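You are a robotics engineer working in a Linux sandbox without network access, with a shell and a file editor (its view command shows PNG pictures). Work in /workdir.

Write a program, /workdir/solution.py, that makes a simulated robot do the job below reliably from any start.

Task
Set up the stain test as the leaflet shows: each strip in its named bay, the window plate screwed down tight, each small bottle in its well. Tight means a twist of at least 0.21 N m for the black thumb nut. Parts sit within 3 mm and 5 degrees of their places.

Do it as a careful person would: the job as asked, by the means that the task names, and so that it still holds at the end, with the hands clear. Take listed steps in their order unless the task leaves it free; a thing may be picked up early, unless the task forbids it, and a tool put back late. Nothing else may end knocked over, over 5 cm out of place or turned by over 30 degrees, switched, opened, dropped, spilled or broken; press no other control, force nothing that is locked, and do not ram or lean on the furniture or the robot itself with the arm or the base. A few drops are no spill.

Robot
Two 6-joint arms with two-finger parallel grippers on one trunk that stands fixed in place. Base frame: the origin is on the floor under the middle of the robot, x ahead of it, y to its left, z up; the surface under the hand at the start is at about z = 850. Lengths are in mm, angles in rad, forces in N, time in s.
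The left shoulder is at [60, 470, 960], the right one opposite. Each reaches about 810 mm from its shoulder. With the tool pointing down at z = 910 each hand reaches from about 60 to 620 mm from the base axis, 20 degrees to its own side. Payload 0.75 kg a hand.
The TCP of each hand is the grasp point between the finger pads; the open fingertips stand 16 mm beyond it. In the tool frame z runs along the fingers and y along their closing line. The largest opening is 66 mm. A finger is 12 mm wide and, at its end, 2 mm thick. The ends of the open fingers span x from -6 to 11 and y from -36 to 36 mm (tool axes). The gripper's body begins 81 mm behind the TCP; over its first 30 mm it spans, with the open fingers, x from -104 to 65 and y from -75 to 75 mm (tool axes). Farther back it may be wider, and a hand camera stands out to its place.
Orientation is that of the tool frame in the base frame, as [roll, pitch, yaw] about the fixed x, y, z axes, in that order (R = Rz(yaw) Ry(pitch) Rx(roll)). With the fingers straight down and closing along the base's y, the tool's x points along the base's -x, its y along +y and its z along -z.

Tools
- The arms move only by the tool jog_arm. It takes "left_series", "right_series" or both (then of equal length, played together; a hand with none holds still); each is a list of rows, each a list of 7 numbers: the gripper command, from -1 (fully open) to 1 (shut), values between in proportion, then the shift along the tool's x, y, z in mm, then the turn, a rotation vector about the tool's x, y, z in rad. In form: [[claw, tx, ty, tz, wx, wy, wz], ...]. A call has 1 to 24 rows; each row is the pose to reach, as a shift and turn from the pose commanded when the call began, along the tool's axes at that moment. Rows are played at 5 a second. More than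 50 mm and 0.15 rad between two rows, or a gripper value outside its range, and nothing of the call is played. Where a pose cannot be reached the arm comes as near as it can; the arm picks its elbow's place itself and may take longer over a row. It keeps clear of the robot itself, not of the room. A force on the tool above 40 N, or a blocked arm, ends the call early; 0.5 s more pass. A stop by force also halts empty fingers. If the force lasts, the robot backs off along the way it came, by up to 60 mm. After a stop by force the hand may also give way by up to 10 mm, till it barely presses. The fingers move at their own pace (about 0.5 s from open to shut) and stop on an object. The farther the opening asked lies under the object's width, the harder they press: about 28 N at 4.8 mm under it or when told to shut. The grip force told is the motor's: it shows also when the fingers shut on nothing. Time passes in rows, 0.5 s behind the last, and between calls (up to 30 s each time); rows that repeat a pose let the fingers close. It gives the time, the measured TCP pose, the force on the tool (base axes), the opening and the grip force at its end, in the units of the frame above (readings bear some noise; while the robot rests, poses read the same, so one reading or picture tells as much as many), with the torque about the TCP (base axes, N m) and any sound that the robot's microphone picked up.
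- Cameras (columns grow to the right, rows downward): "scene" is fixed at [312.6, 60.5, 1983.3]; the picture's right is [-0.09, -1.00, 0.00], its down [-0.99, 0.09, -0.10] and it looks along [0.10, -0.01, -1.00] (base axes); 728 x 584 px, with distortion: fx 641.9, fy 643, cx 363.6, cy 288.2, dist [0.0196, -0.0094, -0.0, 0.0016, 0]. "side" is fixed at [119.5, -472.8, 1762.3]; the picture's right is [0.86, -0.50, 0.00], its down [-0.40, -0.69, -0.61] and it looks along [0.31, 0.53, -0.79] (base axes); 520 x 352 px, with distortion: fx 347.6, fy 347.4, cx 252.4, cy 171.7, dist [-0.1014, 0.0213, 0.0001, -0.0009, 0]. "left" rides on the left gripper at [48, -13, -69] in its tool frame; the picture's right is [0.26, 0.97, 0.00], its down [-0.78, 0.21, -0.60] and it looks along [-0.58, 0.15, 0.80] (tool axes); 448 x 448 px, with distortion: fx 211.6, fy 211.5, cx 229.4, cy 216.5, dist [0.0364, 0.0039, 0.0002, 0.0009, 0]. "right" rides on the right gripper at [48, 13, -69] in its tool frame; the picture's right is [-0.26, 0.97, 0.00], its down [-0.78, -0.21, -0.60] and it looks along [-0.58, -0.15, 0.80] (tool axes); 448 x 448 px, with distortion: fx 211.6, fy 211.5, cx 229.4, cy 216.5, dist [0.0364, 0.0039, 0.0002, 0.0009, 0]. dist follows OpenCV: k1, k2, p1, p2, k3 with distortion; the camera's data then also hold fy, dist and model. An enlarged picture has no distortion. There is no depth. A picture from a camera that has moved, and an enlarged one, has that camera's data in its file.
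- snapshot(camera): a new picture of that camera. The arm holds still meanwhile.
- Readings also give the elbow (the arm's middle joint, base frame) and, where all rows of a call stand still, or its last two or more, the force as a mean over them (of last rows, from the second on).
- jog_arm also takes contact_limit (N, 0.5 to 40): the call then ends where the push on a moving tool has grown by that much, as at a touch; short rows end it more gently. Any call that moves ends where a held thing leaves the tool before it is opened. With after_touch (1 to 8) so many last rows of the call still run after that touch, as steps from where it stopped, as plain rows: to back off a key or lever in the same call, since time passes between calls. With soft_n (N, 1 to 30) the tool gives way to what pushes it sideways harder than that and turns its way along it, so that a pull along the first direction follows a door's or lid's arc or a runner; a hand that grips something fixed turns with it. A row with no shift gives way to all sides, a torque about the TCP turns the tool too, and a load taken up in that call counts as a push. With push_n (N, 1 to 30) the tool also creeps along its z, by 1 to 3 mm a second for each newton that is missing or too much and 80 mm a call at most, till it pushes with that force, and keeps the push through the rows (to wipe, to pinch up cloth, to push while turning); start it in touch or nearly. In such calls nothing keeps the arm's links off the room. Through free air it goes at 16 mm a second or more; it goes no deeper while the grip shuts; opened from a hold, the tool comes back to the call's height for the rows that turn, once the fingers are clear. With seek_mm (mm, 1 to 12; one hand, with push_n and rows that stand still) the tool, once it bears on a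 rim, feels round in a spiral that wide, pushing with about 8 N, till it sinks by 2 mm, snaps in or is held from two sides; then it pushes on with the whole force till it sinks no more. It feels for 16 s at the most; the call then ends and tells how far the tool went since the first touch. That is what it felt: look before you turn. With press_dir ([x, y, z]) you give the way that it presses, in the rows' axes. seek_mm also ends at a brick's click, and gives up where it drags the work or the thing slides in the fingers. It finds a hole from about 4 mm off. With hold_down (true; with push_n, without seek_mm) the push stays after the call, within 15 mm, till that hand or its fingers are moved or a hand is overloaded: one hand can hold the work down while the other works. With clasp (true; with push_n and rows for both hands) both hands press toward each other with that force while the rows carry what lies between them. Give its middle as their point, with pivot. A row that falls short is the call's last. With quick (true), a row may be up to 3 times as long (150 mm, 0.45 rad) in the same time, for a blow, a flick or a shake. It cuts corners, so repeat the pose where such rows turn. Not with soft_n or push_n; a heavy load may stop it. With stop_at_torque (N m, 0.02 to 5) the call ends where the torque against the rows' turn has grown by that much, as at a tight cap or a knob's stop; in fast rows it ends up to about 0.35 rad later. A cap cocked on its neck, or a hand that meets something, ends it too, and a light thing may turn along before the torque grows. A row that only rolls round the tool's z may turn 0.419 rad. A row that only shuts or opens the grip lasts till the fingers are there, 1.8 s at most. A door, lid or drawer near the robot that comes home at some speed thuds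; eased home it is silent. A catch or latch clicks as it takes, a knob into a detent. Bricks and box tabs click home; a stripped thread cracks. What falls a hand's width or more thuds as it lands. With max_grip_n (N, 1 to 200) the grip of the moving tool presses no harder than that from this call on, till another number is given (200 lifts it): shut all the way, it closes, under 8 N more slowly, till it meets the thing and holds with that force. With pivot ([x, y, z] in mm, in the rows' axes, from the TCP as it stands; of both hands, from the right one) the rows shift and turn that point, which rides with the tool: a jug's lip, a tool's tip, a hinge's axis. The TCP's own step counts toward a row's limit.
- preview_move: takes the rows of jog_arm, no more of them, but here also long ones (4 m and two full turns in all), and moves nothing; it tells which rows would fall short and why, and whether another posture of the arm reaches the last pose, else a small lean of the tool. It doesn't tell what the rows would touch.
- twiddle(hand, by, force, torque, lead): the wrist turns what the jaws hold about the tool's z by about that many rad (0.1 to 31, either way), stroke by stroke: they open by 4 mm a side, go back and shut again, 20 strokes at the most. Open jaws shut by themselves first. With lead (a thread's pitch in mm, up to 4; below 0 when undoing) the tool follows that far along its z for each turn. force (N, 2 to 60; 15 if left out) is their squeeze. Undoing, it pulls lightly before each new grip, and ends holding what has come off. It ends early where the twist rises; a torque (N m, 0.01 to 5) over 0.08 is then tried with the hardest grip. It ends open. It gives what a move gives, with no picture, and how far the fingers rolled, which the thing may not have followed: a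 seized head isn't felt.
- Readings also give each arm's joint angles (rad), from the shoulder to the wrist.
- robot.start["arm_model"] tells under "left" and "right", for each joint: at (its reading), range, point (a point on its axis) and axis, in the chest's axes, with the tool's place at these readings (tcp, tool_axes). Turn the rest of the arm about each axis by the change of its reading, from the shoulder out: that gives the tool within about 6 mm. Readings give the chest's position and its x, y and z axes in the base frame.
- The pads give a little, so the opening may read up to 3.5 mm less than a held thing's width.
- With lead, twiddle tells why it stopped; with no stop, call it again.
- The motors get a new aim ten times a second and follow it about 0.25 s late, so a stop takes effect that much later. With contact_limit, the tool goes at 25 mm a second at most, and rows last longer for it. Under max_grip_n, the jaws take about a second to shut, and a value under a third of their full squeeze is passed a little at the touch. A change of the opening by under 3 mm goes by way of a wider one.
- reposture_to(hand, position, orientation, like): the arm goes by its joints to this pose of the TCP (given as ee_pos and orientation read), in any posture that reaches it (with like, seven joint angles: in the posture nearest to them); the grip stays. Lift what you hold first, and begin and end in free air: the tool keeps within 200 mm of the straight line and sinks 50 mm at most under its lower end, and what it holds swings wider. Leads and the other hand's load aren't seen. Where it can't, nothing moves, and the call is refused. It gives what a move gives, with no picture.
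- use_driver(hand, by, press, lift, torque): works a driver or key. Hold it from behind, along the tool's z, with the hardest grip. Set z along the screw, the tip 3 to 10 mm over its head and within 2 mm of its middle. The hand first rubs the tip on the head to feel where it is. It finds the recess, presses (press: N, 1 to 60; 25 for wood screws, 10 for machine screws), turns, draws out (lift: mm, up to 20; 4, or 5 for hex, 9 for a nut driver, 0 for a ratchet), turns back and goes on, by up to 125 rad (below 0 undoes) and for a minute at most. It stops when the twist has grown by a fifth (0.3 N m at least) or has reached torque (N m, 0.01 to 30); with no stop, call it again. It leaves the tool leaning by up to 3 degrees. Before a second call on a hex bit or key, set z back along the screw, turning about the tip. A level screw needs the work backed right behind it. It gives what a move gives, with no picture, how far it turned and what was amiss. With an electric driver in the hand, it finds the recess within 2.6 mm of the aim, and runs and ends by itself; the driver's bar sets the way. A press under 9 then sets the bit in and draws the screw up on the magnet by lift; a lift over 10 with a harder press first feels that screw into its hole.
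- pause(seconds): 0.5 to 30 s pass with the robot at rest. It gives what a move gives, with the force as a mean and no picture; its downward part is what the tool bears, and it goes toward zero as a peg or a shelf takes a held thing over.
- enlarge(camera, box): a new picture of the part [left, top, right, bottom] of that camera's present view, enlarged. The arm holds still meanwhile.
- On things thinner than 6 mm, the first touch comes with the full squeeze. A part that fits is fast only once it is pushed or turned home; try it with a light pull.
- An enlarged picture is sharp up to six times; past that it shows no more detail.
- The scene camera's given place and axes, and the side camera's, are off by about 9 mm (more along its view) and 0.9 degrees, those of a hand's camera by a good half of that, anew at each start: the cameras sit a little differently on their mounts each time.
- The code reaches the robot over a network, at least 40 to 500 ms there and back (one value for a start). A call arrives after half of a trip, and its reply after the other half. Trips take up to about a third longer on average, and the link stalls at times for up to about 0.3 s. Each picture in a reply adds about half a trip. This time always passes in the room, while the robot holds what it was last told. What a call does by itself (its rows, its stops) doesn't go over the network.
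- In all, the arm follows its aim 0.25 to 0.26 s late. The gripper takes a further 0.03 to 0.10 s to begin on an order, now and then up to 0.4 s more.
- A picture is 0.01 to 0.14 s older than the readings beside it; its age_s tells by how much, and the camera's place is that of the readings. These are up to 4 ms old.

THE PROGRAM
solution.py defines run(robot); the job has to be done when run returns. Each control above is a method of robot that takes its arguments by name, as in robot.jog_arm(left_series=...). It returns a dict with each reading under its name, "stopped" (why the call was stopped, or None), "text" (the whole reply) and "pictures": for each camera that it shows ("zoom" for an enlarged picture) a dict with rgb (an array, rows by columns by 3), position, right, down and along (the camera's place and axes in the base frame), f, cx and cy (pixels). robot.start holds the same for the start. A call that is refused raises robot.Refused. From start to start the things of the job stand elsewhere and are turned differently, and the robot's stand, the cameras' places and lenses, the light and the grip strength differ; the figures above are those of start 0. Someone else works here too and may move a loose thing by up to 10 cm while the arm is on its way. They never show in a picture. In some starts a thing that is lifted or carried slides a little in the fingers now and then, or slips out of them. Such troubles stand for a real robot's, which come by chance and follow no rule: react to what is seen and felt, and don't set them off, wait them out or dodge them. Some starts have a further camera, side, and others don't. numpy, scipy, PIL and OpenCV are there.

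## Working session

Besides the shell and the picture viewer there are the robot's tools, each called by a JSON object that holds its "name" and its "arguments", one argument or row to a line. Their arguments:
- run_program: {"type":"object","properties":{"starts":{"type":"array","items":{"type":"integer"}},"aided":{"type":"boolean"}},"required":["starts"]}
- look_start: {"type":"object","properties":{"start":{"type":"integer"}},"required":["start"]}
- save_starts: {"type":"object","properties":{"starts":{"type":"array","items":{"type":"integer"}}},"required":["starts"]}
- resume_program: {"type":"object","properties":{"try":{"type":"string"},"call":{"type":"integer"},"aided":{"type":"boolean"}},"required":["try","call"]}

Start 0 reads:
time: 0.0
left_ee_pos: [292.8, 199.8, 1137.3]
left_orientation: [3.133, -0.005, 3.141]
left_force: [0.2, 0.4, -0.4]
left_moment: [-0.04, -0.03, -0.01]
left_gripper_width: 66.2
left_grasp_force: 0.0
left_joint angles: [0.86, 0.031, 0.0, 1.272, -0.002, 1.848, 0.859]
left_elbow: [107.4, 419.3, 1256.2]
right_ee_pos: [281.8, -67.4, 1077.3]
right_orientation: [-3.129, -0.007, -3.142]
right_force: [0.0, -0.5, -0.9]
right_moment: [0.04, 0.01, 0.0]
right_gripper_width: 66.1
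right_grasp_force: 0.0
right_joint angles: [1.066, 0.389, 0.0, 0.972, 0.0, 1.792, 1.066]
right_elbow: [141.7, -324.5, 1215.0]
chest position: [-0.0, 0.1, 959.9]
chest axes: [[1.0, -0.0002, 0.0], [0.0002, 1.0, 0.0], [0.0, 0.0, 1.0]]
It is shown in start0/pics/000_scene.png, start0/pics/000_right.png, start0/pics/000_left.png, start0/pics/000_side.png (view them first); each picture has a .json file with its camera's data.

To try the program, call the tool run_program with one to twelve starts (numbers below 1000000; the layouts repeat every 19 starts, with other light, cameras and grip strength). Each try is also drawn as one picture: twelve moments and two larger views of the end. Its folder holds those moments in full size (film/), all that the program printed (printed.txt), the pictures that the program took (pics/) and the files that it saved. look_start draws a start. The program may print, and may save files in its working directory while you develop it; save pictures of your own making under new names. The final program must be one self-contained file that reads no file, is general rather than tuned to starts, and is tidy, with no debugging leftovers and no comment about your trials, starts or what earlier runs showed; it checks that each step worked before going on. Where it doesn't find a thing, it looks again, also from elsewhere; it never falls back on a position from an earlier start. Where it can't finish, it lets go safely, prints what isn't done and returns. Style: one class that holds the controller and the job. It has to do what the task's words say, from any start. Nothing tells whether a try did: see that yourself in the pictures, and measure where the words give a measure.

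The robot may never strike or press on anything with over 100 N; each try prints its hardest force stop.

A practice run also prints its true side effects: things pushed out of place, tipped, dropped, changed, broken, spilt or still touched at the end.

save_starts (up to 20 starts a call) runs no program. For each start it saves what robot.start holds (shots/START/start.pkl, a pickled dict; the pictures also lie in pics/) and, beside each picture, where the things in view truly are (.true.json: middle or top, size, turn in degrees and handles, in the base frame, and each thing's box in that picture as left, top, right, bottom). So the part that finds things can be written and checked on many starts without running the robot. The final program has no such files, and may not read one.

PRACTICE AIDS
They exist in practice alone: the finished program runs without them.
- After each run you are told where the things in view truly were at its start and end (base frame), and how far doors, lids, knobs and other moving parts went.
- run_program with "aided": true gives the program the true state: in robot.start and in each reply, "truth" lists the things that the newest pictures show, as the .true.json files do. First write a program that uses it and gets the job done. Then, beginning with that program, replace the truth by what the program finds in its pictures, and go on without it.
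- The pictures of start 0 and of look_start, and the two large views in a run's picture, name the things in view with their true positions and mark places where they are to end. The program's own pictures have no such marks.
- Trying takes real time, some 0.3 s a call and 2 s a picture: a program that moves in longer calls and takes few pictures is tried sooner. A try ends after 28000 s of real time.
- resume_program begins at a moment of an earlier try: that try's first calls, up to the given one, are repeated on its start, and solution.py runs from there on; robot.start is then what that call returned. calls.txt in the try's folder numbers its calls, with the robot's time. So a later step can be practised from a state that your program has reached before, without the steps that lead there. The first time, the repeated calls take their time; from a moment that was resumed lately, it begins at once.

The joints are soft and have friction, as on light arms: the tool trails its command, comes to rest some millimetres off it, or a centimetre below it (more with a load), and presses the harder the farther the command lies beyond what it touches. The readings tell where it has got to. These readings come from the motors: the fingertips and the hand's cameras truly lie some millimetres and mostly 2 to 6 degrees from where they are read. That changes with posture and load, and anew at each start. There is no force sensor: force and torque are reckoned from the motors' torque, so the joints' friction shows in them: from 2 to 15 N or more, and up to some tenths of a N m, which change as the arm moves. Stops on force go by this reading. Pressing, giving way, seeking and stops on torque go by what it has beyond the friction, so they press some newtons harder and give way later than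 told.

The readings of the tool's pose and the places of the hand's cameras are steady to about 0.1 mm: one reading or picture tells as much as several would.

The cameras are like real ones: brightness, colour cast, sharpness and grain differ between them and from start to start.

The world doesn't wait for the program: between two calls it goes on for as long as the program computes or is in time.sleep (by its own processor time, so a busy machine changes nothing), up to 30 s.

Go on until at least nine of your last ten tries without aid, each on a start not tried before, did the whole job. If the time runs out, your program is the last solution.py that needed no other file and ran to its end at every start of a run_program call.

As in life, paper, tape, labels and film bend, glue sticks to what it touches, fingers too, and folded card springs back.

```bash
cd /workdir; ls -laR . | head -50; nproc; free -g; python3 -V; for f in start0/pics/*.json; do echo $f; cat $f; echo; done
```

```text
.:
total 16
drwxr-xr-x  4 agent agent 4096 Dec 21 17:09 .
drwxr-xr-x 22 root  root  4096 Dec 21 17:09 ..
drwxr-xr-x  2 agent agent 4096 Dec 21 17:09 pics
drwxr-xr-x  3 agent agent 4096 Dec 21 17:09 start0

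./pics:
total 8
drwxr-xr-x 2 agent agent 4096 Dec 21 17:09 .
drwxr-xr-x 4 agent agent 4096 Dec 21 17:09 ..

./start0:
total 12
drwxr-xr-x 3 agent agent 4096 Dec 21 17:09 .
drwxr-xr-x 4 agent agent 4096 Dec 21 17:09 ..
drwxr-xr-x 2 agent agent 4096 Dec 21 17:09 pics

./start0/pics:
total 1304
drwxr-xr-x 2 agent agent   4096 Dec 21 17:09 .
drwxr-xr-x 3 agent agent   4096 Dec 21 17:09 ..
-rw-r--r-- 1 agent agent    273 Jan  1  1970 000_left.json
-rw-r--r-- 1 agent agent 269261 Jan  1  1970 000_left.png
-rw-r--r-- 1 agent agent    274 Jan  1  1970 000_right.json
-rw-r--r-- 1 agent agent 256244 Jan  1  1970 000_right.png
-rw-r--r-- 1 agent agent    272 Jan  1  1970 000_scene.json
-rw-r--r-- 1 agent agent 515927 Jan  1  1970 000_scene.png
-rw-r--r-- 1 agent agent    275 Jan  1  1970 000_side.json
-rw-r--r-- 1 agent agent 264366 Jan  1  1970 000_side.png
2
               total        used        free      shared  buff/cache   available
Mem:               3           0           3           0           0           3
Swap:              0           0           0
Python 3.13.15
start0/pics/000_left.json
{"position": [245.4, 186.2, 1207.4], "right": [-0.2563, 0.9666, 0.0103], "down": [0.7786, 0.2002, 0.5946], "along": [0.5727, 0.1605, -0.8039], "f": 211.6, "cx": 229.4, "cy": 216.5, "fy": 211.5, "dist": [0.0364, 0.0039, 0.0002, 0.0009, 0], "model": "radial", "age_s": 0.086}
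start0/pics/000_right.json
{"position": [233.8, -53.9, 1147.9], "right": [0.2543, 0.9671, -0.0116], "down": [0.7796, -0.1979, 0.5941], "along": [0.5723, -0.1601, -0.8043], "f": 211.6, "cx": 229.4, "cy": 216.5, "fy": 211.5, "dist": [0.0364, 0.0039, 0.0002, 0.0009, 0], "model": "radial", "age_s": 0.09}
start0/pics/000_scene.json
{"position": [312.6, 60.5, 1983.3], "right": [-0.0933, -0.9956, 0.0], "down": [-0.9911, 0.0929, -0.0957], "along": [0.0953, -0.0089, -0.9954], "f": 641.9, "cx": 363.6, "cy": 288.2, "fy": 643.0, "dist": [0.0196, -0.0094, -0.0, 0.0016, 0], "model": "radial", "age_s": 0.113}
start0/pics/000_side.json
{"position": [119.5, -472.8, 1762.3], "right": [0.8641, -0.5033, 0.0], "down": [-0.3992, -0.6854, -0.609], "along": [0.3065, 0.5262, -0.7932], "f": 347.6, "cx": 252.4, "cy": 171.7, "fy": 347.4, "dist": [-0.1014, 0.0213, 0.0001, -0.0009, 0], "model": "radial", "age_s": 0.109}
```

View /workdir/start0/pics/000_scene.png

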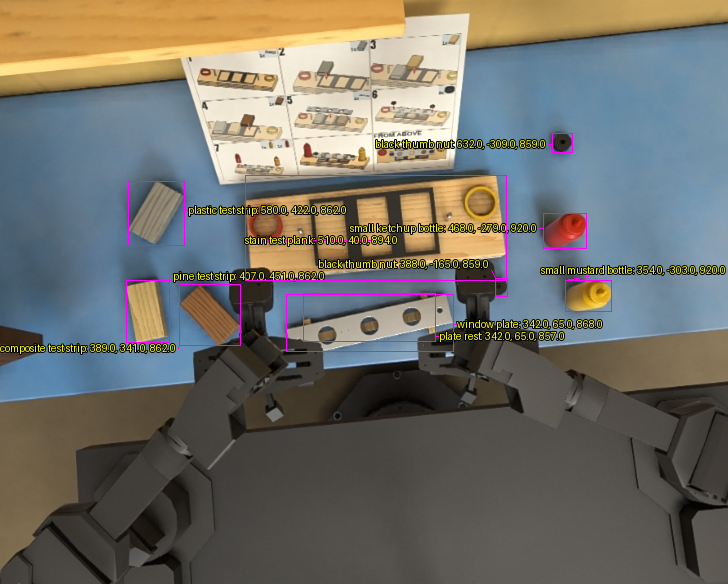

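View /workdir/start0/pics/000_right.png

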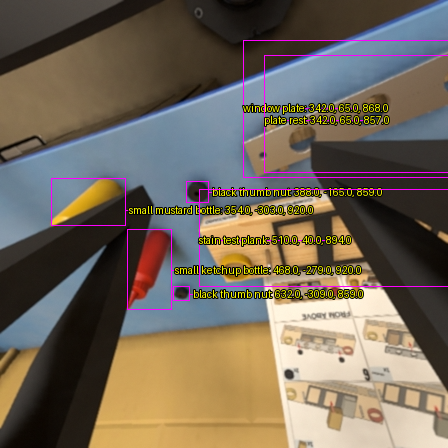

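View /workdir/start0/pics/000_left.png

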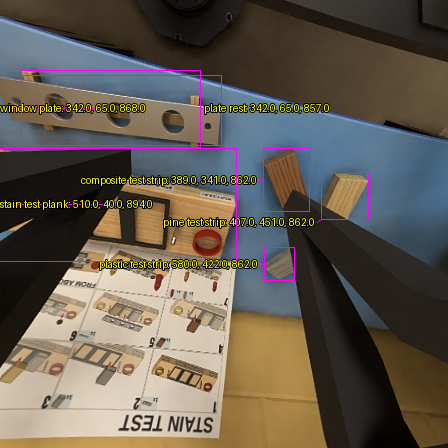

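View /workdir/start0/pics/000_side.png

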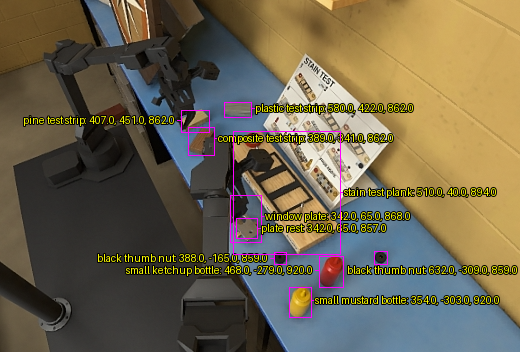

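{"name": "save_starts", "arguments": {
  "starts": [0,1,2,3,4,5,6,7,8,9,10,11,12,13,14,15,16,17,18]
}}

```text
shots/0: start.pkl, pics/000_scene.true.json, pics/000_right.true.json, pics/000_left.true.json, pics/000_side.true.json
shots/1: start.pkl, pics/000_scene.true.json, pics/000_right.true.json, pics/000_left.true.json, pics/000_side.true.json
shots/2: start.pkl, pics/000_scene.true.json, pics/000_right.true.json, pics/000_left.true.json, pics/000_side.true.json
shots/3: start.pkl, pics/000_scene.true.json, pics/000_right.true.json, pics/000_left.true.json, pics/000_side.true.json
shots/4: start.pkl, pics/000_scene.true.json, pics/000_right.true.json, pics/000_left.true.json, pics/000_side.true.json
shots/5: start.pkl, pics/000_scene.true.json, pics/000_right.true.json, pics/000_left.true.json, pics/000_side.true.json
shots/6: start.pkl, pics/000_scene.true.json, pics/000_right.true.json, pics/000_left.true.json, pics/000_side.true.json
shots/7: start.pkl, pics/000_scene.true.json, pics/000_right.true.json, pics/000_left.true.json, pics/000_side.true.json
shots/8: start.pkl, pics/000_scene.true.json, pics/000_right.true.json, pics/000_left.true.json, pics/000_side.true.json
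shots/9: start.pkl, pics/000_scene.true.json, pics/000_right.true.json, pics/000_left.true.json, pics/000_side.true.json
shots/10: start.pkl, pics/000_scene.true.json, pics/000_right.true.json, pics/000_left.true.json, pics/000_side.true.json
shots/11: start.pkl, pics/000_scene.true.json, pics/000_right.true.json, pics/000_left.true.json, pics/000_side.true.json
shots/12: start.pkl, pics/000_scene.true.json, pics/000_right.true.json, pics/000_left.true.json, pics/000_side.true.json
shots/13: start.pkl, pics/000_scene.true.json, pics/000_right.true.json, pics/000_left.true.json, pics/000_side.true.json
shots/14: start.pkl, pics/000_scene.true.json, pics/000_right.true.json, pics/000_left.true.json, pics/000_side.true.json
shots/15: start.pkl, pics/000_scene.true.json, pics/000_right.true.json, pics/000_left.true.json, pics/000_side.true.json
shots/16: start.pkl, pics/000_scene.true.json, pics/000_right.true.json, pics/000_left.true.json, pics/000_side.true.json
shots/17: start.pkl, pics/000_scene.true.json, pics/000_right.true.json, pics/000_left.true.json, pics/000_side.true.json
shots/18: start.pkl, pics/000_scene.true.json, pics/000_right.true.json, pics/000_left.true.json, pics/000_side.true.json
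```

```bash
cd /workdir; ls -R shots/0 shots/1; cat shots/0/pics/000_scene.true.json; python3 -c "
import pickle
d=pickle.load(open('shots/0/start.pkl','rb'))
for k,v in d.items():
    if k=='pictures':
        for c,p in v.items(): print(c,{a:(b if a!='rgb' else b.shape) for a,b in p.items()})
    else: print(k,':',v)
"; pip list 2>/dev/null
```

```text
shots/0:
pics
start.pkl

shots/0/pics:
000_left.json
000_left.png
000_left.true.json
000_right.json
000_right.png
000_right.true.json
000_scene.json
000_scene.png
000_scene.true.json
000_side.json
000_side.png
000_side.true.json

shots/1:
pics
start.pkl

shots/1/pics:
000_left.json
000_left.png
000_left.true.json
000_right.json
000_right.png
000_right.true.json
000_scene.json
000_scene.png
000_scene.true.json
000_side.json
000_side.png
000_side.true.json
{"time_s": 0.0, "things": [{"name": "plastic test strip", "centre": [580.0, 422.0, 862.0], "size": [50.0, 100.0, 25.0], "yaw": -124.0, "tilt": 0, "foot_top_z": [850.0, 875.0], "box": [128, 181, 184, 245]}, {"name": "pine test strip", "centre": [407.0, 451.0, 862.0], "size": [50.0, 100.0, 25.0], "yaw": -84.0, "tilt": 0, "foot_top_z": [850.0, 875.0], "box": [126, 280, 169, 342]}, {"name": "composite test strip", "centre": [389.0, 341.0, 862.0], "size": [50.0, 100.0, 25.0], "yaw": 129.0, "tilt": 0, "foot_top_z": [850.0, 875.0], "box": [179, 284, 240, 345]}, {"name": "window plate", "centre": [342.0, 65.0, 868.0], "size": [284.0, 50.0, 8.0], "yaw": -83.0, "tilt": 0, "foot_top_z": [864.0, 872.0], "box": [286, 294, 453, 351]}, {"name": "small ketchup bottle", "centre": [468.0, -279.0, 920.0], "size": [45.0, 45.0, 140.0], "yaw": -46.0, "tilt": 0, "foot_top_z": [850.0, 990.0], "box": [543, 213, 586, 248]}, {"name": "small mustard bottle", "centre": [354.0, -303.0, 920.0], "size":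 [45.0, 45.0, 140.0], "yaw": -33.0, "tilt": 0, "foot_top_z": [850.0, 990.0], "box": [565, 280, 611, 311]}, {"name": "black thumb nut", "centre": [388.0, -165.0, 859.0], "size": [32.0, 30.0, 18.0], "yaw": 173.0, "tilt": 0, "foot_top_z": [850.0, 868.0], "box": [495, 278, 507, 296]}, {"name": "black thumb nut", "centre": [632.0, -309.0, 859.0], "size": [32.0, 30.0, 18.0], "yaw": -60.0, "tilt": 0, "foot_top_z": [850.0, 868.0], "box": [552, 133, 572, 152]}, {"name": "plate rest", "centre": [342.0, 65.0, 857.0], "size": [222.0, 70.0, 14.0], "yaw": -83.0, "tilt": 0, "foot_top_z": [850.0, 864.0], "box": [303, 293, 435, 341]}, {"name": "stain test plank", "centre": [510.0, 40.0, 894.0], "size": [440.0, 140.0, 88.0], "yaw": -90.0, "tilt": 0, "foot_top_z": [850.0, 938.0], "box": [245, 175, 506, 280]}]}stopped : None
text : time: 0.0
left_ee_pos: [292.8, 199.8, 1137.3]
left_orientation: [3.133, -0.005, 3.141]
left_force: [0.2, 0.4, -0.4]
left_moment: [-0.04, -0.03, -0.01]
left_gripper_width: 66.2
left_grasp_force: 0.0
left_joint angles: [0.86, 0.031, 0.0, 1.272, -0.002, 1.848, 0.859]
left_elbow: [107.4, 419.3, 1256.2]
right_ee_pos: [281.8, -67.4, 1077.3]
right_orientation: [-3.129, -0.007, -3.142]
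right_force: [0.0, -0.5, -0.9]
right_moment: [0.04, 0.01, 0.0]
right_gripper_width: 66.1
right_grasp_force: 0.0
right_joint angles: [1.066, 0.389, 0.0, 0.972, 0.0, 1.792, 1.066]
right_elbow: [141.7, -324.5, 1215.0]
chest position: [-0.0, 0.1, 959.9]
chest axes: [[1.0, -0.0002, 0.0], [0.0002, 1.0, 0.0], [0.0, 0.0, 1.0]]
time : 0.0
left_ee_pos : [292.8, 199.8, 1137.3]
left_orientation : [3.133, -0.005, 3.141]
left_force : [0.2, 0.4, -0.4]
left_moment : [-0.04, -0.03, -0.01]
left_gripper_width : 66.2
left_grasp_force : 0.0
left_joint angles : [0.86, 0.031, 0.0, 1.272, -0.002, 1.848, 0.859]
left_elbow : [107.4, 419.3, 1256.2]
right_ee_pos : [281.8, -67.4, 1077.3]
right_orientation : [-3.129, -0.007, -3.142]
right_force : [0.0, -0.5, -0.9]
right_moment : [0.04, 0.01, 0.0]
right_gripper_width : 66.1
right_grasp_force : 0.0
right_joint angles : [1.066, 0.389, 0.0, 0.972, 0.0, 1.792, 1.066]
right_elbow : [141.7, -324.5, 1215.0]
chest position : [-0.0, 0.1, 959.9]
chest axes : [[1.0, -0.0002, 0.0], [0.0002, 1.0, 0.0], [0.0, 0.0, 1.0]]
scene {'position': array([ 312.6,   60.5, 1983.3]), 'right': array([-0.0933, -0.9956,  0.    ]), 'down': array([-0.9911,  0.0929, -0.0957]), 'along': array([ 0.0953, -0.0089, -0.9954]), 'f': 641.9, 'cx': 363.6, 'cy': 288.2, 'fy': 643.0, 'dist': array([ 0.0196, -0.0094, -0.    ,  0.0016,  0.    ]), 'model': 'radial', 'age_s': 0.113, 'rgb': (584, 728, 3)}
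right {'position': array([ 233.8,  -53.9, 1147.9]), 'right': array([ 0.2543,  0.9671, -0.0116]), 'down': array([ 0.7796, -0.1979,  0.5941]), 'along': array([ 0.5723, -0.1601, -0.8043]), 'f': 211.6, 'cx': 229.4, 'cy': 216.5, 'fy': 211.5, 'dist': array([0.0364, 0.0039, 0.0002, 0.0009, 0.    ]), 'model': 'radial', 'age_s': 0.09, 'rgb': (448, 448, 3)}
left {'position': array([ 245.4,  186.2, 1207.4]), 'right': array([-0.2563,  0.9666,  0.0103]), 'down': array([0.7786, 0.2002, 0.5946]), 'along': array([ 0.5727,  0.1605, -0.8039]), 'f': 211.6, 'cx': 229.4, 'cy': 216.5, 'fy': 211.5, 'dist': array([0.0364, 0.0039, 0.0002, 0.0009, 0.    ]), 'model': 'radial', 'age_s': 0.086, 'rgb': (448, 448, 3)}
side {'position': array([ 119.5, -472.8, 1762.3]), 'right': array([ 0.8641, -0.5033,  0.    ]), 'down': array([-0.3992, -0.6854, -0.609 ]), 'along': array([ 0.3065,  0.5262, -0.7932]), 'f': 347.6, 'cx': 252.4, 'cy': 171.7, 'fy': 347.4, 'dist': array([-1.014e-01,  2.130e-02,  1.000e-04, -9.000e-04,  0.000e+00]), 'model': 'radial', 'age_s': 0.109, 'rgb': (352, 520, 3)}
arm_model : {'left': {'at': [0.86027, 0.03211, 0.0, 1.27182, -0.00087, 1.84778, 0.85905], 'range': [[-3.05433, 3.05433], [-1.81514, 1.22173], [0.0, 0.0], [0.03491, 3.10669], [-3.05433, 3.05433], [-1.8326, 2.19911], [-3.05433, 3.05433]], 'point': [[60.0, 470.0, -48.0], [60.0, 470.0, 0.0], [60.0, 470.0, 0.0], [105.1, 417.6, 297.9], [230.9, 271.3, 350.7], [293.8, 198.2, 377.0], [293.2, 199.1, 272.3]], 'axis': [[0.0, 0.0, -1.0], [0.7581, 0.6522, 0.0], [0.0, 0.0, 0.0], [0.7581, 0.6522, 0.0], [-0.6291, 0.7312, -0.2637], [0.7579, 0.6524, 0.0009], [0.006, -0.0083, 0.9999]], 'slides': [False, False, False, False, False, False, False], 'tcp': [292.7, 199.9, 177.3], 'tool_axes': [[-1.0, 0.0003, 0.0052], [0.0003, 1.0, 0.0083], [-0.0052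, 0.0083, -1.0]]}, 'right': {'at': [1.06709, 0.38938, 0.0, 0.97302, 0.00052, 1.79298, 1.06552], 'range': [[-3.05433, 3.05433], [-1.81514, 1.22173], [0.0, 0.0], [0.03491, 3.10669], [-3.05433, 3.05433], [-1.8326, 2.19911], [-3.05433, 3.05433]], 'point': [[60.0, -470.0, -48.1], [60.0, -470.0, 0.0], [60.0, -470.0, 0.0], [141.5, -322.0, 254.9], [236.0, -150.6, 296.3], [283.2, -65.0, 317.0], [282.4, -66.2, 212.3]], 'axis': [[0.0, 0.0, 1.0], [-0.8758, 0.4826, 0.0], [0.0, 0.0, 0.0], [-0.8758, 0.4826, 0.0], [0.4721, 0.8569, 0.207], [-0.8759, 0.4825, 0.0005], [-0.007, -0.0117, -0.9999]], 'slides': [False, False, False, False, False, False, False], 'tcp': [281.9, -67.3, 117.3], 'tool_axes': [[-1.0, -0.0009, 0.0062], [-0.001, 0.9999, -0.0117], [-0.0062, -0.0117, -0.9999]]}}
```

```bash
cd /workdir; python3 -c "
import json,pickle,numpy as np
for s in range(19):
    print('== start',s)
    d=pickle.load(open(f'shots/{s}/start.pkl','rb'))
    print(' L',d['left_ee_pos'],'R',d['right_ee_pos'],'scene',d['pictures']['scene']['position'],d['pictures']['scene']['f'],d['pictures']['scene']['rgb'].shape, list(d['pictures']), d['chest position'])
    seen={}
    for c in ['scene','left','right','side']:
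        try: t=json.load(open(f'shots/{s}/pics/000_{c}.true.json'))
        except: continue
        for th in t['things']:
            seen[(th['name'],tuple(th['centre']))]=th
    for k in sorted(seen):
        th=seen[k]; print('   ',th['name'],th['centre'],th['size'],th['yaw'],th['foot_top_z'])
"; python3 -c "import cv2,scipy,numpy,PIL;print(cv2.__version__,scipy.__version__,numpy.__version__,PIL.__version__)"; python3 -c "import matplotlib"; python3 -c "import torch"; python3 -c "import sklearn"; which gcc g++ cc
```

```text
== start 0
 L [292.8, 199.8, 1137.3] R [281.8, -67.4, 1077.3] scene [ 312.6   60.5 1983.3] 641.9 (584, 728, 3) ['scene', 'right', 'left', 'side'] [-0.0, 0.1, 959.9]
    black thumb nut [388.0, -165.0, 859.0] [32.0, 30.0, 18.0] 173.0 [850.0, 868.0]
    black thumb nut [632.0, -309.0, 859.0] [32.0, 30.0, 18.0] -60.0 [850.0, 868.0]
    composite test strip [389.0, 341.0, 862.0] [50.0, 100.0, 25.0] 129.0 [850.0, 875.0]
    pine test strip [407.0, 451.0, 862.0] [50.0, 100.0, 25.0] -84.0 [850.0, 875.0]
    plastic test strip [580.0, 422.0, 862.0] [50.0, 100.0, 25.0] -124.0 [850.0, 875.0]
    plate rest [342.0, 65.0, 857.0] [222.0, 70.0, 14.0] -83.0 [850.0, 864.0]
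    small ketchup bottle [468.0, -279.0, 920.0] [45.0, 45.0, 140.0] -46.0 [850.0, 990.0]
    small mustard bottle [354.0, -303.0, 920.0] [45.0, 45.0, 140.0] -33.0 [850.0, 990.0]
    stain test plank [510.0, 40.0, 894.0] [440.0, 140.0, 88.0] -90.0 [850.0, 938.0]
    window plate [342.0, 65.0, 868.0] [284.0, 50.0, 8.0] -83.0 [864.0, 872.0]
== start 1
 L [272.7, 98.8, 1077.4] R [265.3, -117.3, 1078.2] scene [ 479.3   23.2 1985.8] 512.6 (584, 728, 3) ['scene', 'right', 'left', 'side'] [0.1, 0.1, 960.1]
    black thumb nut [371.0, -226.0, 859.0] [32.0, 30.0, 18.0] -166.0 [850.0, 868.0]
    black thumb nut [452.0, -429.0, 859.0] [32.0, 30.0, 18.0] 100.0 [850.0, 868.0]
    composite test strip [356.0, 190.0, 862.0] [50.0, 100.0, 25.0] 138.0 [850.0, 875.0]
    pine test strip [382.0, 322.0, 862.0] [50.0, 100.0, 25.0] 23.0 [850.0, 875.0]
    plastic test strip [591.0, 269.0, 862.0] [50.0, 100.0, 25.0] 103.0 [850.0, 875.0]
    plate rest [366.0, -35.0, 857.0] [222.0, 70.0, 14.0] -84.0 [850.0, 864.0]
    small ketchup bottle [437.0, -326.0, 920.0] [45.0, 45.0, 140.0] 19.0 [850.0, 990.0]
    small mustard bottle [559.0, -532.0, 920.0] [45.0, 45.0, 140.0] 138.0 [850.0, 990.0]
    stain test plank [510.0, -60.0, 894.0] [440.0, 140.0, 88.0] -90.0 [850.0, 938.0]
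    window plate [366.0, -35.0, 868.0] [284.0, 50.0, 8.0] -84.0 [864.0, 872.0]
== start 2
 L [270.8, 102.7, 1120.9] R [296.6, -194.2, 1140.4] scene [ 125.    13.8 1943.6] 582.0 (584, 728, 3) ['scene', 'right', 'left', 'side'] [-0.1, 0.1, 960.1]
    black thumb nut [432.0, -482.0, 859.0] [32.0, 30.0, 18.0] -115.0 [850.0, 868.0]
    black thumb nut [525.0, -424.0, 859.0] [32.0, 30.0, 18.0] 159.0 [850.0, 868.0]
    composite test strip [354.0, 318.0, 862.0] [50.0, 100.0, 25.0] 20.0 [850.0, 875.0]
    pine test strip [503.0, 278.0, 862.0] [50.0, 100.0, 25.0] -13.0 [850.0, 875.0]
    plastic test strip [627.0, 327.0, 862.0] [50.0, 100.0, 25.0] -40.0 [850.0, 875.0]
    plate rest [372.0, -89.0, 857.0] [222.0, 70.0, 14.0] -92.0 [850.0, 864.0]
    small ketchup bottle [627.0, -380.0, 920.0] [45.0, 45.0, 140.0] -147.0 [850.0, 990.0]
    small mustard bottle [542.0, -344.0, 920.0] [45.0, 45.0, 140.0] -22.0 [850.0, 990.0]
    stain test plank [510.0, -60.0, 894.0] [440.0, 140.0, 88.0] -90.0 [850.0, 938.0]
    window plate [372.0, -89.0, 868.0] [284.0, 50.0, 8.0] -92.0 [864.0, 872.0]
== start 3
 L [260.9, 127.0, 1078.2] R [263.7, -120.9, 1077.8] scene [ 176.2   29.6 1925.1] 644.8 (584, 728, 3) ['scene', 'right', 'left', 'side'] [-0.2, 0.0, 960.1]
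    black thumb nut [323.0, -316.0, 859.0] [32.0, 30.0, 18.0] -103.0 [850.0, 868.0]
    black thumb nut [535.0, -265.0, 859.0] [32.0, 30.0, 18.0] -50.0 [850.0, 868.0]
    composite test strip [332.0, 256.0, 862.0] [50.0, 100.0, 25.0] 8.0 [850.0, 875.0]
    pine test strip [375.0, 372.0, 862.0] [50.0, 100.0, 25.0] -85.0 [850.0, 875.0]
    plastic test strip [514.0, 343.0, 862.0] [50.0, 100.0, 25.0] -136.0 [850.0, 875.0]
    plate rest [355.0, 25.0, 857.0] [222.0, 70.0, 14.0] -95.0 [850.0, 864.0]
    small ketchup bottle [398.0, -330.0, 920.0] [45.0, 45.0, 140.0] -179.0 [850.0, 990.0]
    small mustard bottle [402.0, -419.0, 920.0] [45.0, 45.0, 140.0] 85.0 [850.0, 990.0]
    stain test plank [510.0, 40.0, 894.0] [440.0, 140.0, 88.0] -90.0 [850.0, 938.0]
    window plate [355.0, 25.0, 868.0] [284.0, 50.0, 8.0] -95.0 [864.0, 872.0]
== start 4
 L [271.2, 103.0, 1107.3] R [309.7, -172.7, 1078.3] scene [ 259.1 -205.3 1970.9] 533.7 (584, 728, 3) ['scene', 'right', 'left', 'side'] [0.1, 0.1, 960.0]
    black thumb nut [293.0, -459.0, 859.0] [32.0, 30.0, 18.0] 134.0 [850.0, 868.0]
    black thumb nut [319.0, -309.0, 859.0] [32.0, 30.0, 18.0] -124.0 [850.0, 868.0]
    composite test strip [319.0, 263.0, 862.0] [50.0, 100.0, 25.0] -138.0 [850.0, 875.0]
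    pine test strip [486.0, 255.0, 862.0] [50.0, 100.0, 25.0] -116.0 [850.0, 875.0]
    plastic test strip [595.0, 280.0, 862.0] [50.0, 100.0, 25.0] 165.0 [850.0, 875.0]
    plate rest [311.0, 5.0, 857.0] [222.0, 70.0, 14.0] -82.0 [850.0, 864.0]
    small ketchup bottle [398.0, -323.0, 920.0] [45.0, 45.0, 140.0] -173.0 [850.0, 990.0]
    small mustard bottle [535.0, -491.0, 920.0] [45.0, 45.0, 140.0] -139.0 [850.0, 990.0]
    stain test leaflet [665.0, -111.0, 983.0] [420.0, 193.0, 265.0] -94.0 [850.0, 1115.0]
    stain test plank [460.0, -60.0, 894.0] [440.0, 140.0, 88.0] -90.0 [850.0, 938.0]
    window plate [311.0, 5.0, 868.0] [284.0, 50.0, 8.0] -82.0 [864.0, 872.0]
== start 5
 L [285.7, 49.2, 1076.5] R [292.3, -200.5, 1118.1] scene [ 239.4 -150.3 1970.1] 605.7 (584, 728, 3) ['scene', 'right', 'left', 'side'] [0.1, -0.0, 959.9]
    black thumb nut [282.0, -382.0, 859.0] [32.0, 30.0, 18.0] -9.0 [850.0, 868.0]
    black thumb nut [627.0, -490.0, 859.0] [32.0, 30.0, 18.0] -94.0 [850.0, 868.0]
    composite test strip [665.0, 281.0, 862.0] [50.0, 100.0, 25.0] -50.0 [850.0, 875.0]
    pine test strip [388.0, 274.0, 862.0] [50.0, 100.0, 25.0] 14.0 [850.0, 875.0]
    plastic test strip [515.0, 270.0, 862.0] [50.0, 100.0, 25.0] 121.0 [850.0, 875.0]
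    plate rest [294.0, -126.0, 857.0] [222.0, 70.0, 14.0] -84.0 [850.0, 864.0]
    small ketchup bottle [352.0, -428.0, 920.0] [45.0, 45.0, 140.0] 116.0 [850.0, 990.0]
    small mustard bottle [505.0, -372.0, 920.0] [45.0, 45.0, 140.0] -67.0 [850.0, 990.0]
    stain test leaflet [657.0, -39.0, 983.0] [420.0, 193.0, 265.0] -93.0 [850.0, 1115.0]
    stain test plank [460.0, -60.0, 894.0] [440.0, 140.0, 88.0] -90.0 [850.0, 938.0]
    window plate [294.0, -126.0, 868.0] [284.0, 50.0, 8.0] -84.0 [864.0, 872.0]
== start 6
 L [284.5, 56.2, 1076.6] R [354.5, -222.7, 1078.2] scene [  38.1 -219.2 1963.3] 621.6 (584, 728, 3) ['scene', 'right', 'left', 'side'] [-0.1, 0.0, 960.1]
    black thumb nut [316.0, -478.0, 859.0] [32.0, 30.0, 18.0] 33.0 [850.0, 868.0]
    black thumb nut [547.0, -385.0, 859.0] [32.0, 30.0, 18.0] -53.0 [850.0, 868.0]
    composite test strip [335.0, 209.0, 862.0] [50.0, 100.0, 25.0] 11.0 [850.0, 875.0]
    pine test strip [397.0, 354.0, 862.0] [50.0, 100.0, 25.0] -55.0 [850.0, 875.0]
    plastic test strip [591.0, 345.0, 862.0] [50.0, 100.0, 25.0] -48.0 [850.0, 875.0]
    plate rest [300.0, -127.0, 857.0] [222.0, 70.0, 14.0] -85.0 [850.0, 864.0]
    small ketchup bottle [458.0, -433.0, 920.0] [45.0, 45.0, 140.0] 2.0 [850.0, 990.0]
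    small mustard bottle [338.0, -553.0, 920.0] [45.0, 45.0, 140.0] 128.0 [850.0, 990.0]
    stain test leaflet [668.0, -105.0, 983.0] [420.0, 193.0, 265.0] -93.0 [850.0, 1115.0]
    stain test plank [460.0, -60.0, 894.0] [440.0, 140.0, 88.0] -90.0 [850.0, 938.0]
    window plate [300.0, -127.0, 868.0] [284.0, 50.0, 8.0] -85.0 [864.0, 872.0]
== start 7
 L [306.4, 177.5, 1077.9] R [286.9, -41.3, 1076.1] scene [ 133.7  -66.8 1931.8] 619.5 (584, 728, 3) ['scene', 'right', 'left', 'side'] [0.0, 0.0, 960.0]
    black thumb nut [396.0, -165.0, 859.0] [32.0, 30.0, 18.0] -139.0 [850.0, 868.0]
    black thumb nut [435.0, -309.0, 859.0] [32.0, 30.0, 18.0] 5.0 [850.0, 868.0]
    composite test strip [636.0, 418.0, 862.0] [50.0, 100.0, 25.0] -34.0 [850.0, 875.0]
    pine test strip [365.0, 304.0, 862.0] [50.0, 100.0, 25.0] -12.0 [850.0, 875.0]
    plastic test strip [430.0, 440.0, 862.0] [50.0, 100.0, 25.0] -40.0 [850.0, 875.0]
    plate rest [354.0, 19.0, 857.0] [222.0, 70.0, 14.0] -84.0 [850.0, 864.0]
    small ketchup bottle [571.0, -250.0, 920.0] [45.0, 45.0, 140.0] -161.0 [850.0, 990.0]
    small mustard bottle [504.0, -402.0, 920.0] [45.0, 45.0, 140.0] 26.0 [850.0, 990.0]
    stain test leaflet [709.0, 57.0, 983.0] [420.0, 193.0, 265.0] -94.0 [850.0, 1115.0]
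    stain test plank [510.0, 40.0, 894.0] [440.0, 140.0, 88.0] -90.0 [850.0, 938.0]
    window plate [354.0, 19.0, 868.0] [284.0, 50.0, 8.0] -84.0 [864.0, 872.0]
== start 8
 L [262.4, 124.0, 1077.6] R [273.5, -95.3, 1076.8] scene [  32.3   75.4 1898.2] 696.1 (584, 728, 3) ['scene', 'right', 'left', 'side'] [-0.1, -0.0, 960.0]
    black thumb nut [331.0, -184.0, 859.0] [32.0, 30.0, 18.0] 139.0 [850.0, 868.0]
    black thumb nut [390.0, -415.0, 859.0] [32.0, 30.0, 18.0] 140.0 [850.0, 868.0]
    composite test strip [289.0, 212.0, 862.0] [50.0, 100.0, 25.0] 83.0 [850.0, 875.0]
    pine test strip [338.0, 350.0, 862.0] [50.0, 100.0, 25.0] -12.0 [850.0, 875.0]
    plastic test strip [498.0, 303.0, 862.0] [50.0, 100.0, 25.0] -157.0 [850.0, 875.0]
    plate rest [304.0, 20.0, 857.0] [222.0, 70.0, 14.0] -92.0 [850.0, 864.0]
    small ketchup bottle [478.0, -285.0, 920.0] [45.0, 45.0, 140.0] -122.0 [850.0, 990.0]
    small mustard bottle [379.0, -322.0, 920.0] [45.0, 45.0, 140.0] 166.0 [850.0, 990.0]
    stain test leaflet [670.0, 16.0, 983.0] [420.0, 193.0, 265.0] -90.0 [850.0, 1115.0]
    stain test plank [460.0, -10.0, 894.0] [440.0, 140.0, 88.0] -90.0 [850.0, 938.0]
    window plate [304.0, 20.0, 868.0] [284.0, 50.0, 8.0] -92.0 [864.0, 872.0]
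== start 9
 L [287.5, 42.3, 1077.1] R [264.7, -771.7, 1066.1] scene [ 182.5 -203.5 2023.5] 762.9 (584, 728, 3) ['scene', 'right', 'left', 'side'] [0.1, 0.1, 960.0]
    black thumb nut [385.0, -349.0, 859.0] [32.0, 30.0, 18.0] -175.0 [850.0, 868.0]
    black thumb nut [588.0, -427.0, 859.0] [32.0, 30.0, 18.0] 65.0 [850.0, 868.0]
    composite test strip [405.0, 95.0, 862.0] [50.0, 100.0, 25.0] 72.0 [850.0, 875.0]
    pine test strip [492.0, 272.0, 862.0] [50.0, 100.0, 25.0] -39.0 [850.0, 875.0]
    plastic test strip [640.0, 206.0, 862.0] [50.0, 100.0, 25.0] -87.0 [850.0, 875.0]
    plate rest [408.0, -125.0, 857.0] [222.0, 70.0, 14.0] -85.0 [850.0, 864.0]
    small ketchup bottle [521.0, -390.0, 920.0] [45.0, 45.0, 140.0] 111.0 [850.0, 990.0]
    small mustard bottle [602.0, -495.0, 920.0] [45.0, 45.0, 140.0] 79.0 [850.0, 990.0]
    stain test plank [560.0, -110.0, 894.0] [440.0, 140.0, 88.0] -90.0 [850.0, 938.0]
    window plate [408.0, -125.0, 868.0] [284.0, 50.0, 8.0] -85.0 [864.0, 872.0]
== start 10
 L [274.0, 94.0, 1077.3] R [353.7, -222.6, 1078.4] scene [ 451.6   62.2 1971.5] 458.6 (584, 728, 3) ['scene', 'right', 'left', 'side'] [-0.2, 0.1, 960.2]
    black thumb nut [360.0, -260.0, 859.0] [32.0, 30.0, 18.0] 52.0 [850.0, 868.0]
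    black thumb nut [361.0, -365.0, 859.0] [32.0, 30.0, 18.0] -60.0 [850.0, 868.0]
    composite test strip [422.0, 293.0, 862.0] [50.0, 100.0, 25.0] -91.0 [850.0, 875.0]
    pine test strip [419.0, 389.0, 862.0] [50.0, 100.0, 25.0] 95.0 [850.0, 875.0]
    plastic test strip [581.0, 346.0, 862.0] [50.0, 100.0, 25.0] -162.0 [850.0, 875.0]
    plate rest [367.0, 40.0, 857.0] [222.0, 70.0, 14.0] -101.0 [850.0, 864.0]
    small ketchup bottle [611.0, -375.0, 920.0] [45.0, 45.0, 140.0] 40.0 [850.0, 990.0]
    small mustard bottle [470.0, -477.0, 920.0] [45.0, 45.0, 140.0] 78.0 [850.0, 990.0]
    stain test leaflet [709.0, -70.0, 983.0] [420.0, 193.0, 265.0] -89.0 [850.0, 1115.0]
    stain test plank [510.0, -60.0, 894.0] [440.0, 140.0, 88.0] -90.0 [850.0, 938.0]
    window plate [367.0, 40.0, 868.0] [284.0, 50.0, 8.0] -101.0 [864.0, 872.0]
== start 11
 L [276.2, 87.4, 1077.3] R [262.2, -122.8, 1129.0] scene [ -30.6 -332.5 2214.7] 701.4 (584, 728, 3) ['scene', 'right', 'left', 'side'] [-0.0, 0.1, 960.0]
    black thumb nut [286.0, -371.0, 859.0] [32.0, 30.0, 18.0] -72.0 [850.0, 868.0]
    black thumb nut [510.0, -275.0, 859.0] [32.0, 30.0, 18.0] 132.0 [850.0, 868.0]
    composite test strip [300.0, 174.0, 862.0] [50.0, 100.0, 25.0] -2.0 [850.0, 875.0]
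    pine test strip [418.0, 406.0, 862.0] [50.0, 100.0, 25.0] -139.0 [850.0, 875.0]
    plastic test strip [558.0, 286.0, 862.0] [50.0, 100.0, 25.0] -155.0 [850.0, 875.0]
    plate rest [306.0, -136.0, 857.0] [222.0, 70.0, 14.0] -95.0 [850.0, 864.0]
    small ketchup bottle [508.0, -369.0, 920.0] [45.0, 45.0, 140.0] 86.0 [850.0, 990.0]
    small mustard bottle [367.0, -363.0, 920.0] [45.0, 45.0, 140.0] -30.0 [850.0, 990.0]
    stain test leaflet [669.0, -93.0, 983.0] [420.0, 193.0, 265.0] -92.0 [850.0, 1115.0]
    stain test plank [460.0, -10.0, 894.0] [440.0, 140.0, 88.0] -90.0 [850.0, 938.0]
    window plate [306.0, -136.0, 868.0] [284.0, 50.0, 8.0] -95.0 [864.0, 872.0]
== start 12
 L [305.0, 180.8, 1078.5] R [282.1, -68.6, 1077.0] scene [-1.8300e+01 -2.0000e-01  1.8881e+03] 639.6 (584, 728, 3) ['scene', 'right', 'left', 'side'] [0.1, -0.0, 960.0]
    black thumb nut [291.0, -297.0, 859.0] [32.0, 30.0, 18.0] -50.0 [850.0, 868.0]
    black thumb nut [424.0, -258.0, 859.0] [32.0, 30.0, 18.0] -75.0 [850.0, 868.0]
    composite test strip [319.0, 331.0, 862.0] [50.0, 100.0, 25.0] -78.0 [850.0, 875.0]
    pine test strip [558.0, 422.0, 862.0] [50.0, 100.0, 25.0] -105.0 [850.0, 875.0]
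    plastic test strip [317.0, 462.0, 862.0] [50.0, 100.0, 25.0] -77.0 [850.0, 875.0]
    plate rest [310.0, -19.0, 857.0] [222.0, 70.0, 14.0] -92.0 [850.0, 864.0]
    small ketchup bottle [322.0, -210.0, 920.0] [45.0, 45.0, 140.0] 148.0 [850.0, 990.0]
    small mustard bottle [378.0, -329.0, 920.0] [45.0, 45.0, 140.0] 96.0 [850.0, 990.0]
    stain test leaflet [653.0, 13.0, 983.0] [420.0, 193.0, 265.0] -92.0 [850.0, 1115.0]
    stain test plank [460.0, 40.0, 894.0] [440.0, 140.0, 88.0] -90.0 [850.0, 938.0]
    window plate [310.0, -19.0, 868.0] [284.0, 50.0, 8.0] -92.0 [864.0, 872.0]
== start 13
 L [311.2, 170.2, 1078.2] R [313.0, -165.4, 1077.9] scene [ 348.7  237.9 2325.1] 648.1 (584, 728, 3) ['scene', 'right', 'left', 'side'] [0.1, 0.2, 959.9]
    black thumb nut [465.0, -285.0, 859.0] [32.0, 30.0, 18.0] 103.0 [850.0, 868.0]
    black thumb nut [509.0, -218.0, 859.0] [32.0, 30.0, 18.0] -14.0 [850.0, 868.0]
    composite test strip [322.0, 294.0, 862.0] [50.0, 100.0, 25.0] -13.0 [850.0, 875.0]
    pine test strip [344.0, 423.0, 862.0] [50.0, 100.0, 25.0] -72.0 [850.0, 875.0]
    plastic test strip [581.0, 383.0, 862.0] [50.0, 100.0, 25.0] -44.0 [850.0, 875.0]
    plate rest [317.0, -71.0, 857.0] [222.0, 70.0, 14.0] -100.0 [850.0, 864.0]
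    small ketchup bottle [336.0, -407.0, 920.0] [45.0, 45.0, 140.0] 157.0 [850.0, 990.0]
    small mustard bottle [315.0, -328.0, 920.0] [45.0, 45.0, 140.0] 6.0 [850.0, 990.0]
    stain test leaflet [656.0, 15.0, 983.0] [420.0, 193.0, 265.0] -87.0 [850.0, 1115.0]
    stain test plank [460.0, 40.0, 894.0] [440.0, 140.0, 88.0] -90.0 [850.0, 938.0]
    window plate [317.0, -71.0, 868.0] [284.0, 50.0, 8.0] -100.0 [864.0, 872.0]
== start 14
 L [266.9, 114.0, 1078.0] R [263.4, -121.3, 1104.8] scene [ 391.9   72.2 1920.5] 499.9 (584, 728, 3) ['scene', 'right', 'left', 'side'] [-0.3, 0.1, 959.8]
    black thumb nut [303.0, -385.0, 859.0] [32.0, 30.0, 18.0] 68.0 [850.0, 868.0]
    black thumb nut [318.0, -316.0, 859.0] [32.0, 30.0, 18.0] -103.0 [850.0, 868.0]
    composite test strip [321.0, 234.0, 862.0] [50.0, 100.0, 25.0] -21.0 [850.0, 875.0]
    pine test strip [360.0, 369.0, 862.0] [50.0, 100.0, 25.0] -114.0 [850.0, 875.0]
    plastic test strip [497.0, 297.0, 862.0] [50.0, 100.0, 25.0] -124.0 [850.0, 875.0]
    plate rest [333.0, 2.0, 857.0] [222.0, 70.0, 14.0] -90.0 [850.0, 864.0]
    small ketchup bottle [566.0, -322.0, 920.0] [45.0, 45.0, 140.0] 45.0 [850.0, 990.0]
    small mustard bottle [423.0, -313.0, 920.0] [45.0, 45.0, 140.0] 131.0 [850.0, 990.0]
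    stain test leaflet [653.0, 17.0, 983.0] [420.0, 193.0, 265.0] -92.0 [850.0, 1115.0]
    stain test plank [460.0, -10.0, 894.0] [440.0, 140.0, 88.0] -90.0 [850.0, 938.0]
    window plate [333.0, 2.0, 868.0] [284.0, 50.0, 8.0] -90.0 [864.0, 872.0]
== start 15
 L [310.4, 171.5, 1078.2] R [281.9, -68.4, 1076.2] scene [ 247.    8. 1958.] 589.0 (584, 728, 3) ['scene', 'right', 'left', 'side'] [0.2, -0.1, 959.9]
    black thumb nut [350.0, -228.0, 859.0] [32.0, 30.0, 18.0] -93.0 [850.0, 868.0]
    black thumb nut [441.0, -250.0, 859.0] [32.0, 30.0, 18.0] -126.0 [850.0, 868.0]
    composite test strip [436.0, 424.0, 862.0] [50.0, 100.0, 25.0] -17.0 [850.0, 875.0]
    pine test strip [334.0, 506.0, 862.0] [50.0, 100.0, 25.0] 15.0 [850.0, 875.0]
    plastic test strip [600.0, 331.0, 862.0] [50.0, 100.0, 25.0] -26.0 [850.0, 875.0]
    plate rest [313.0, 195.0, 857.0] [222.0, 70.0, 14.0] -84.0 [850.0, 864.0]
    small ketchup bottle [538.0, -317.0, 920.0] [45.0, 45.0, 140.0] 78.0 [850.0, 990.0]
    small mustard bottle [310.0, -148.0, 920.0] [45.0, 45.0, 140.0] 139.0 [850.0, 990.0]
    stain test leaflet [657.0, -21.0, 983.0] [420.0, 193.0, 265.0] -90.0 [850.0, 1115.0]
    stain test plank [460.0, 90.0, 894.0] [440.0, 140.0, 88.0] -90.0 [850.0, 938.0]
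    window plate [313.0, 195.0, 868.0] [284.0, 50.0, 8.0] -84.0 [864.0, 872.0]
== start 16
 L [268.0, 111.8, 1077.8] R [267.7, -111.2, 1078.0] scene [ 172.4  -95.6 1910. ] 608.0 (584, 728, 3) ['scene', 'right', 'left', 'side'] [-0.2, 0.0, 960.0]
    black thumb nut [366.0, -296.0, 859.0] [32.0, 30.0, 18.0] 24.0 [850.0, 868.0]
    black thumb nut [577.0, -333.0, 859.0] [32.0, 30.0, 18.0] 10.0 [850.0, 868.0]
    composite test strip [526.0, 402.0, 862.0] [50.0, 100.0, 25.0] -96.0 [850.0, 875.0]
    pine test strip [498.0, 296.0, 862.0] [50.0, 100.0, 25.0] 27.0 [850.0, 875.0]
    plastic test strip [645.0, 322.0, 862.0] [50.0, 100.0, 25.0] -17.0 [850.0, 875.0]
    plate rest [350.0, -40.0, 857.0] [222.0, 70.0, 14.0] -99.0 [850.0, 864.0]
    small ketchup bottle [397.0, -361.0, 920.0] [45.0, 45.0, 140.0] 166.0 [850.0, 990.0]
    small mustard bottle [516.0, -343.0, 920.0] [45.0, 45.0, 140.0] -98.0 [850.0, 990.0]
    stain test plank [510.0, -10.0, 894.0] [440.0, 140.0, 88.0] -90.0 [850.0, 938.0]
    window plate [350.0, -40.0, 868.0] [284.0, 50.0, 8.0] -99.0 [864.0, 872.0]
== start 17
 L [273.4, 96.9, 1077.7] R [269.2, -109.4, 1078.1] scene [ 392.4  172.8 1955.6] 455.7 (584, 728, 3) ['scene', 'right', 'left', 'side'] [0.0, 0.1, 959.8]
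    black thumb nut [394.0, -195.0, 859.0] [32.0, 30.0, 18.0] 54.0 [850.0, 868.0]
    black thumb nut [533.0, -332.0, 859.0] [32.0, 30.0, 18.0] -69.0 [850.0, 868.0]
    composite test strip [415.0, 332.0, 862.0] [50.0, 100.0, 25.0] 92.0 [850.0, 875.0]
    pine test strip [627.0, 386.0, 862.0] [50.0, 100.0, 25.0] 95.0 [850.0, 875.0]
    plastic test strip [681.0, 258.0, 862.0] [50.0, 100.0, 25.0] -107.0 [850.0, 875.0]
    plate rest [340.0, 20.0, 857.0] [222.0, 70.0, 14.0] -96.0 [850.0, 864.0]
    small ketchup bottle [518.0, -471.0, 920.0] [45.0, 45.0, 140.0] -172.0 [850.0, 990.0]
    small mustard bottle [453.0, -357.0, 920.0] [45.0, 45.0, 140.0] 32.0 [850.0, 990.0]
    stain test plank [510.0, -10.0, 894.0] [440.0, 140.0, 88.0] -90.0 [850.0, 938.0]
    window plate [340.0, 20.0, 868.0] [284.0, 50.0, 8.0] -96.0 [864.0, 872.0]
== start 18
 L [314.0, 164.5, 1078.2] R [281.9, -67.0, 1077.2] scene [ 469.2 -136.4 1974.1] 519.4 (584, 728, 3) ['scene', 'right', 'left', 'side'] [-0.0, -0.0, 960.1]
    black thumb nut [355.0, -186.0, 859.0] [32.0, 30.0, 18.0] 24.0 [850.0, 868.0]
    black thumb nut [676.0, -195.0, 859.0] [32.0, 30.0, 18.0] 104.0 [850.0, 868.0]
    composite test strip [352.0, 370.0, 862.0] [50.0, 100.0, 25.0] -106.0 [850.0, 875.0]
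    pine test strip [489.0, 455.0, 862.0] [50.0, 100.0, 25.0] -135.0 [850.0, 875.0]
    plastic test strip [481.0, 343.0, 862.0] [50.0, 100.0, 25.0] 77.0 [850.0, 875.0]
    plate rest [333.0, 76.0, 857.0] [222.0, 70.0, 14.0] -88.0 [850.0, 864.0]
    small ketchup bottle [430.0, -300.0, 920.0] [45.0, 45.0, 140.0] 127.0 [850.0, 990.0]
    small mustard bottle [392.0, -430.0, 920.0] [45.0, 45.0, 140.0] -163.0 [850.0, 990.0]
    stain test leaflet [717.0, 61.0, 983.0] [420.0, 193.0, 265.0] -93.0 [850.0, 1115.0]
    stain test plank [510.0, 40.0, 894.0] [440.0, 140.0, 88.0] -90.0 [850.0, 938.0]
    window plate [333.0, 76.0, 868.0] [284.0, 50.0, 8.0] -88.0 [864.0, 872.0]
4.12.0 1.16.1 2.3.5 12.3.0Traceback (most recent call last):
  File "<string>", line 1, in <module>
    import matplotlib
ModuleNotFoundError: No module named 'matplotlib'
Traceback (most recent call last):
  File "<string>", line 1, in <module>
    import torch
ModuleNotFoundError: No module named 'torch'
Traceback (most recent call last):
  File "<string>", line 1, in <module>
    import sklearn
ModuleNotFoundError: No module named 'sklearn'
which: no gcc in (/usr/local/sbin:/usr/local/bin:/usr/sbin:/usr/bin:/sbin:/bin)
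which: no g++ in (/usr/local/sbin:/usr/local/bin:/usr/sbin:/usr/bin:/sbin:/bin)
which: no cc in (/usr/local/sbin:/usr/local/bin:/usr/sbin:/usr/bin:/sbin:/bin)
```

```bash
cd /workdir; mkdir -p v; python3 -c "
import cv2,numpy as np
ims=[cv2.imread(f'shots/{s}/pics/000_scene.png') for s in range(19)]
for i,im in enumerate(ims): cv2.putText(im,str(i),(5,30),0,1,(0,0,255),2)
ims=[cv2.resize(i,(728,584)) for i in ims]
ims.append(ims[0]*0)
for k in range(5):
    a=ims[4*k:4*k+4]
    cv2.imwrite(f'v/sc{k}.png',np.vstack([np.hstack(a[:2]),np.hstack(a[2:])]))
"
```

```text
(no output)
```

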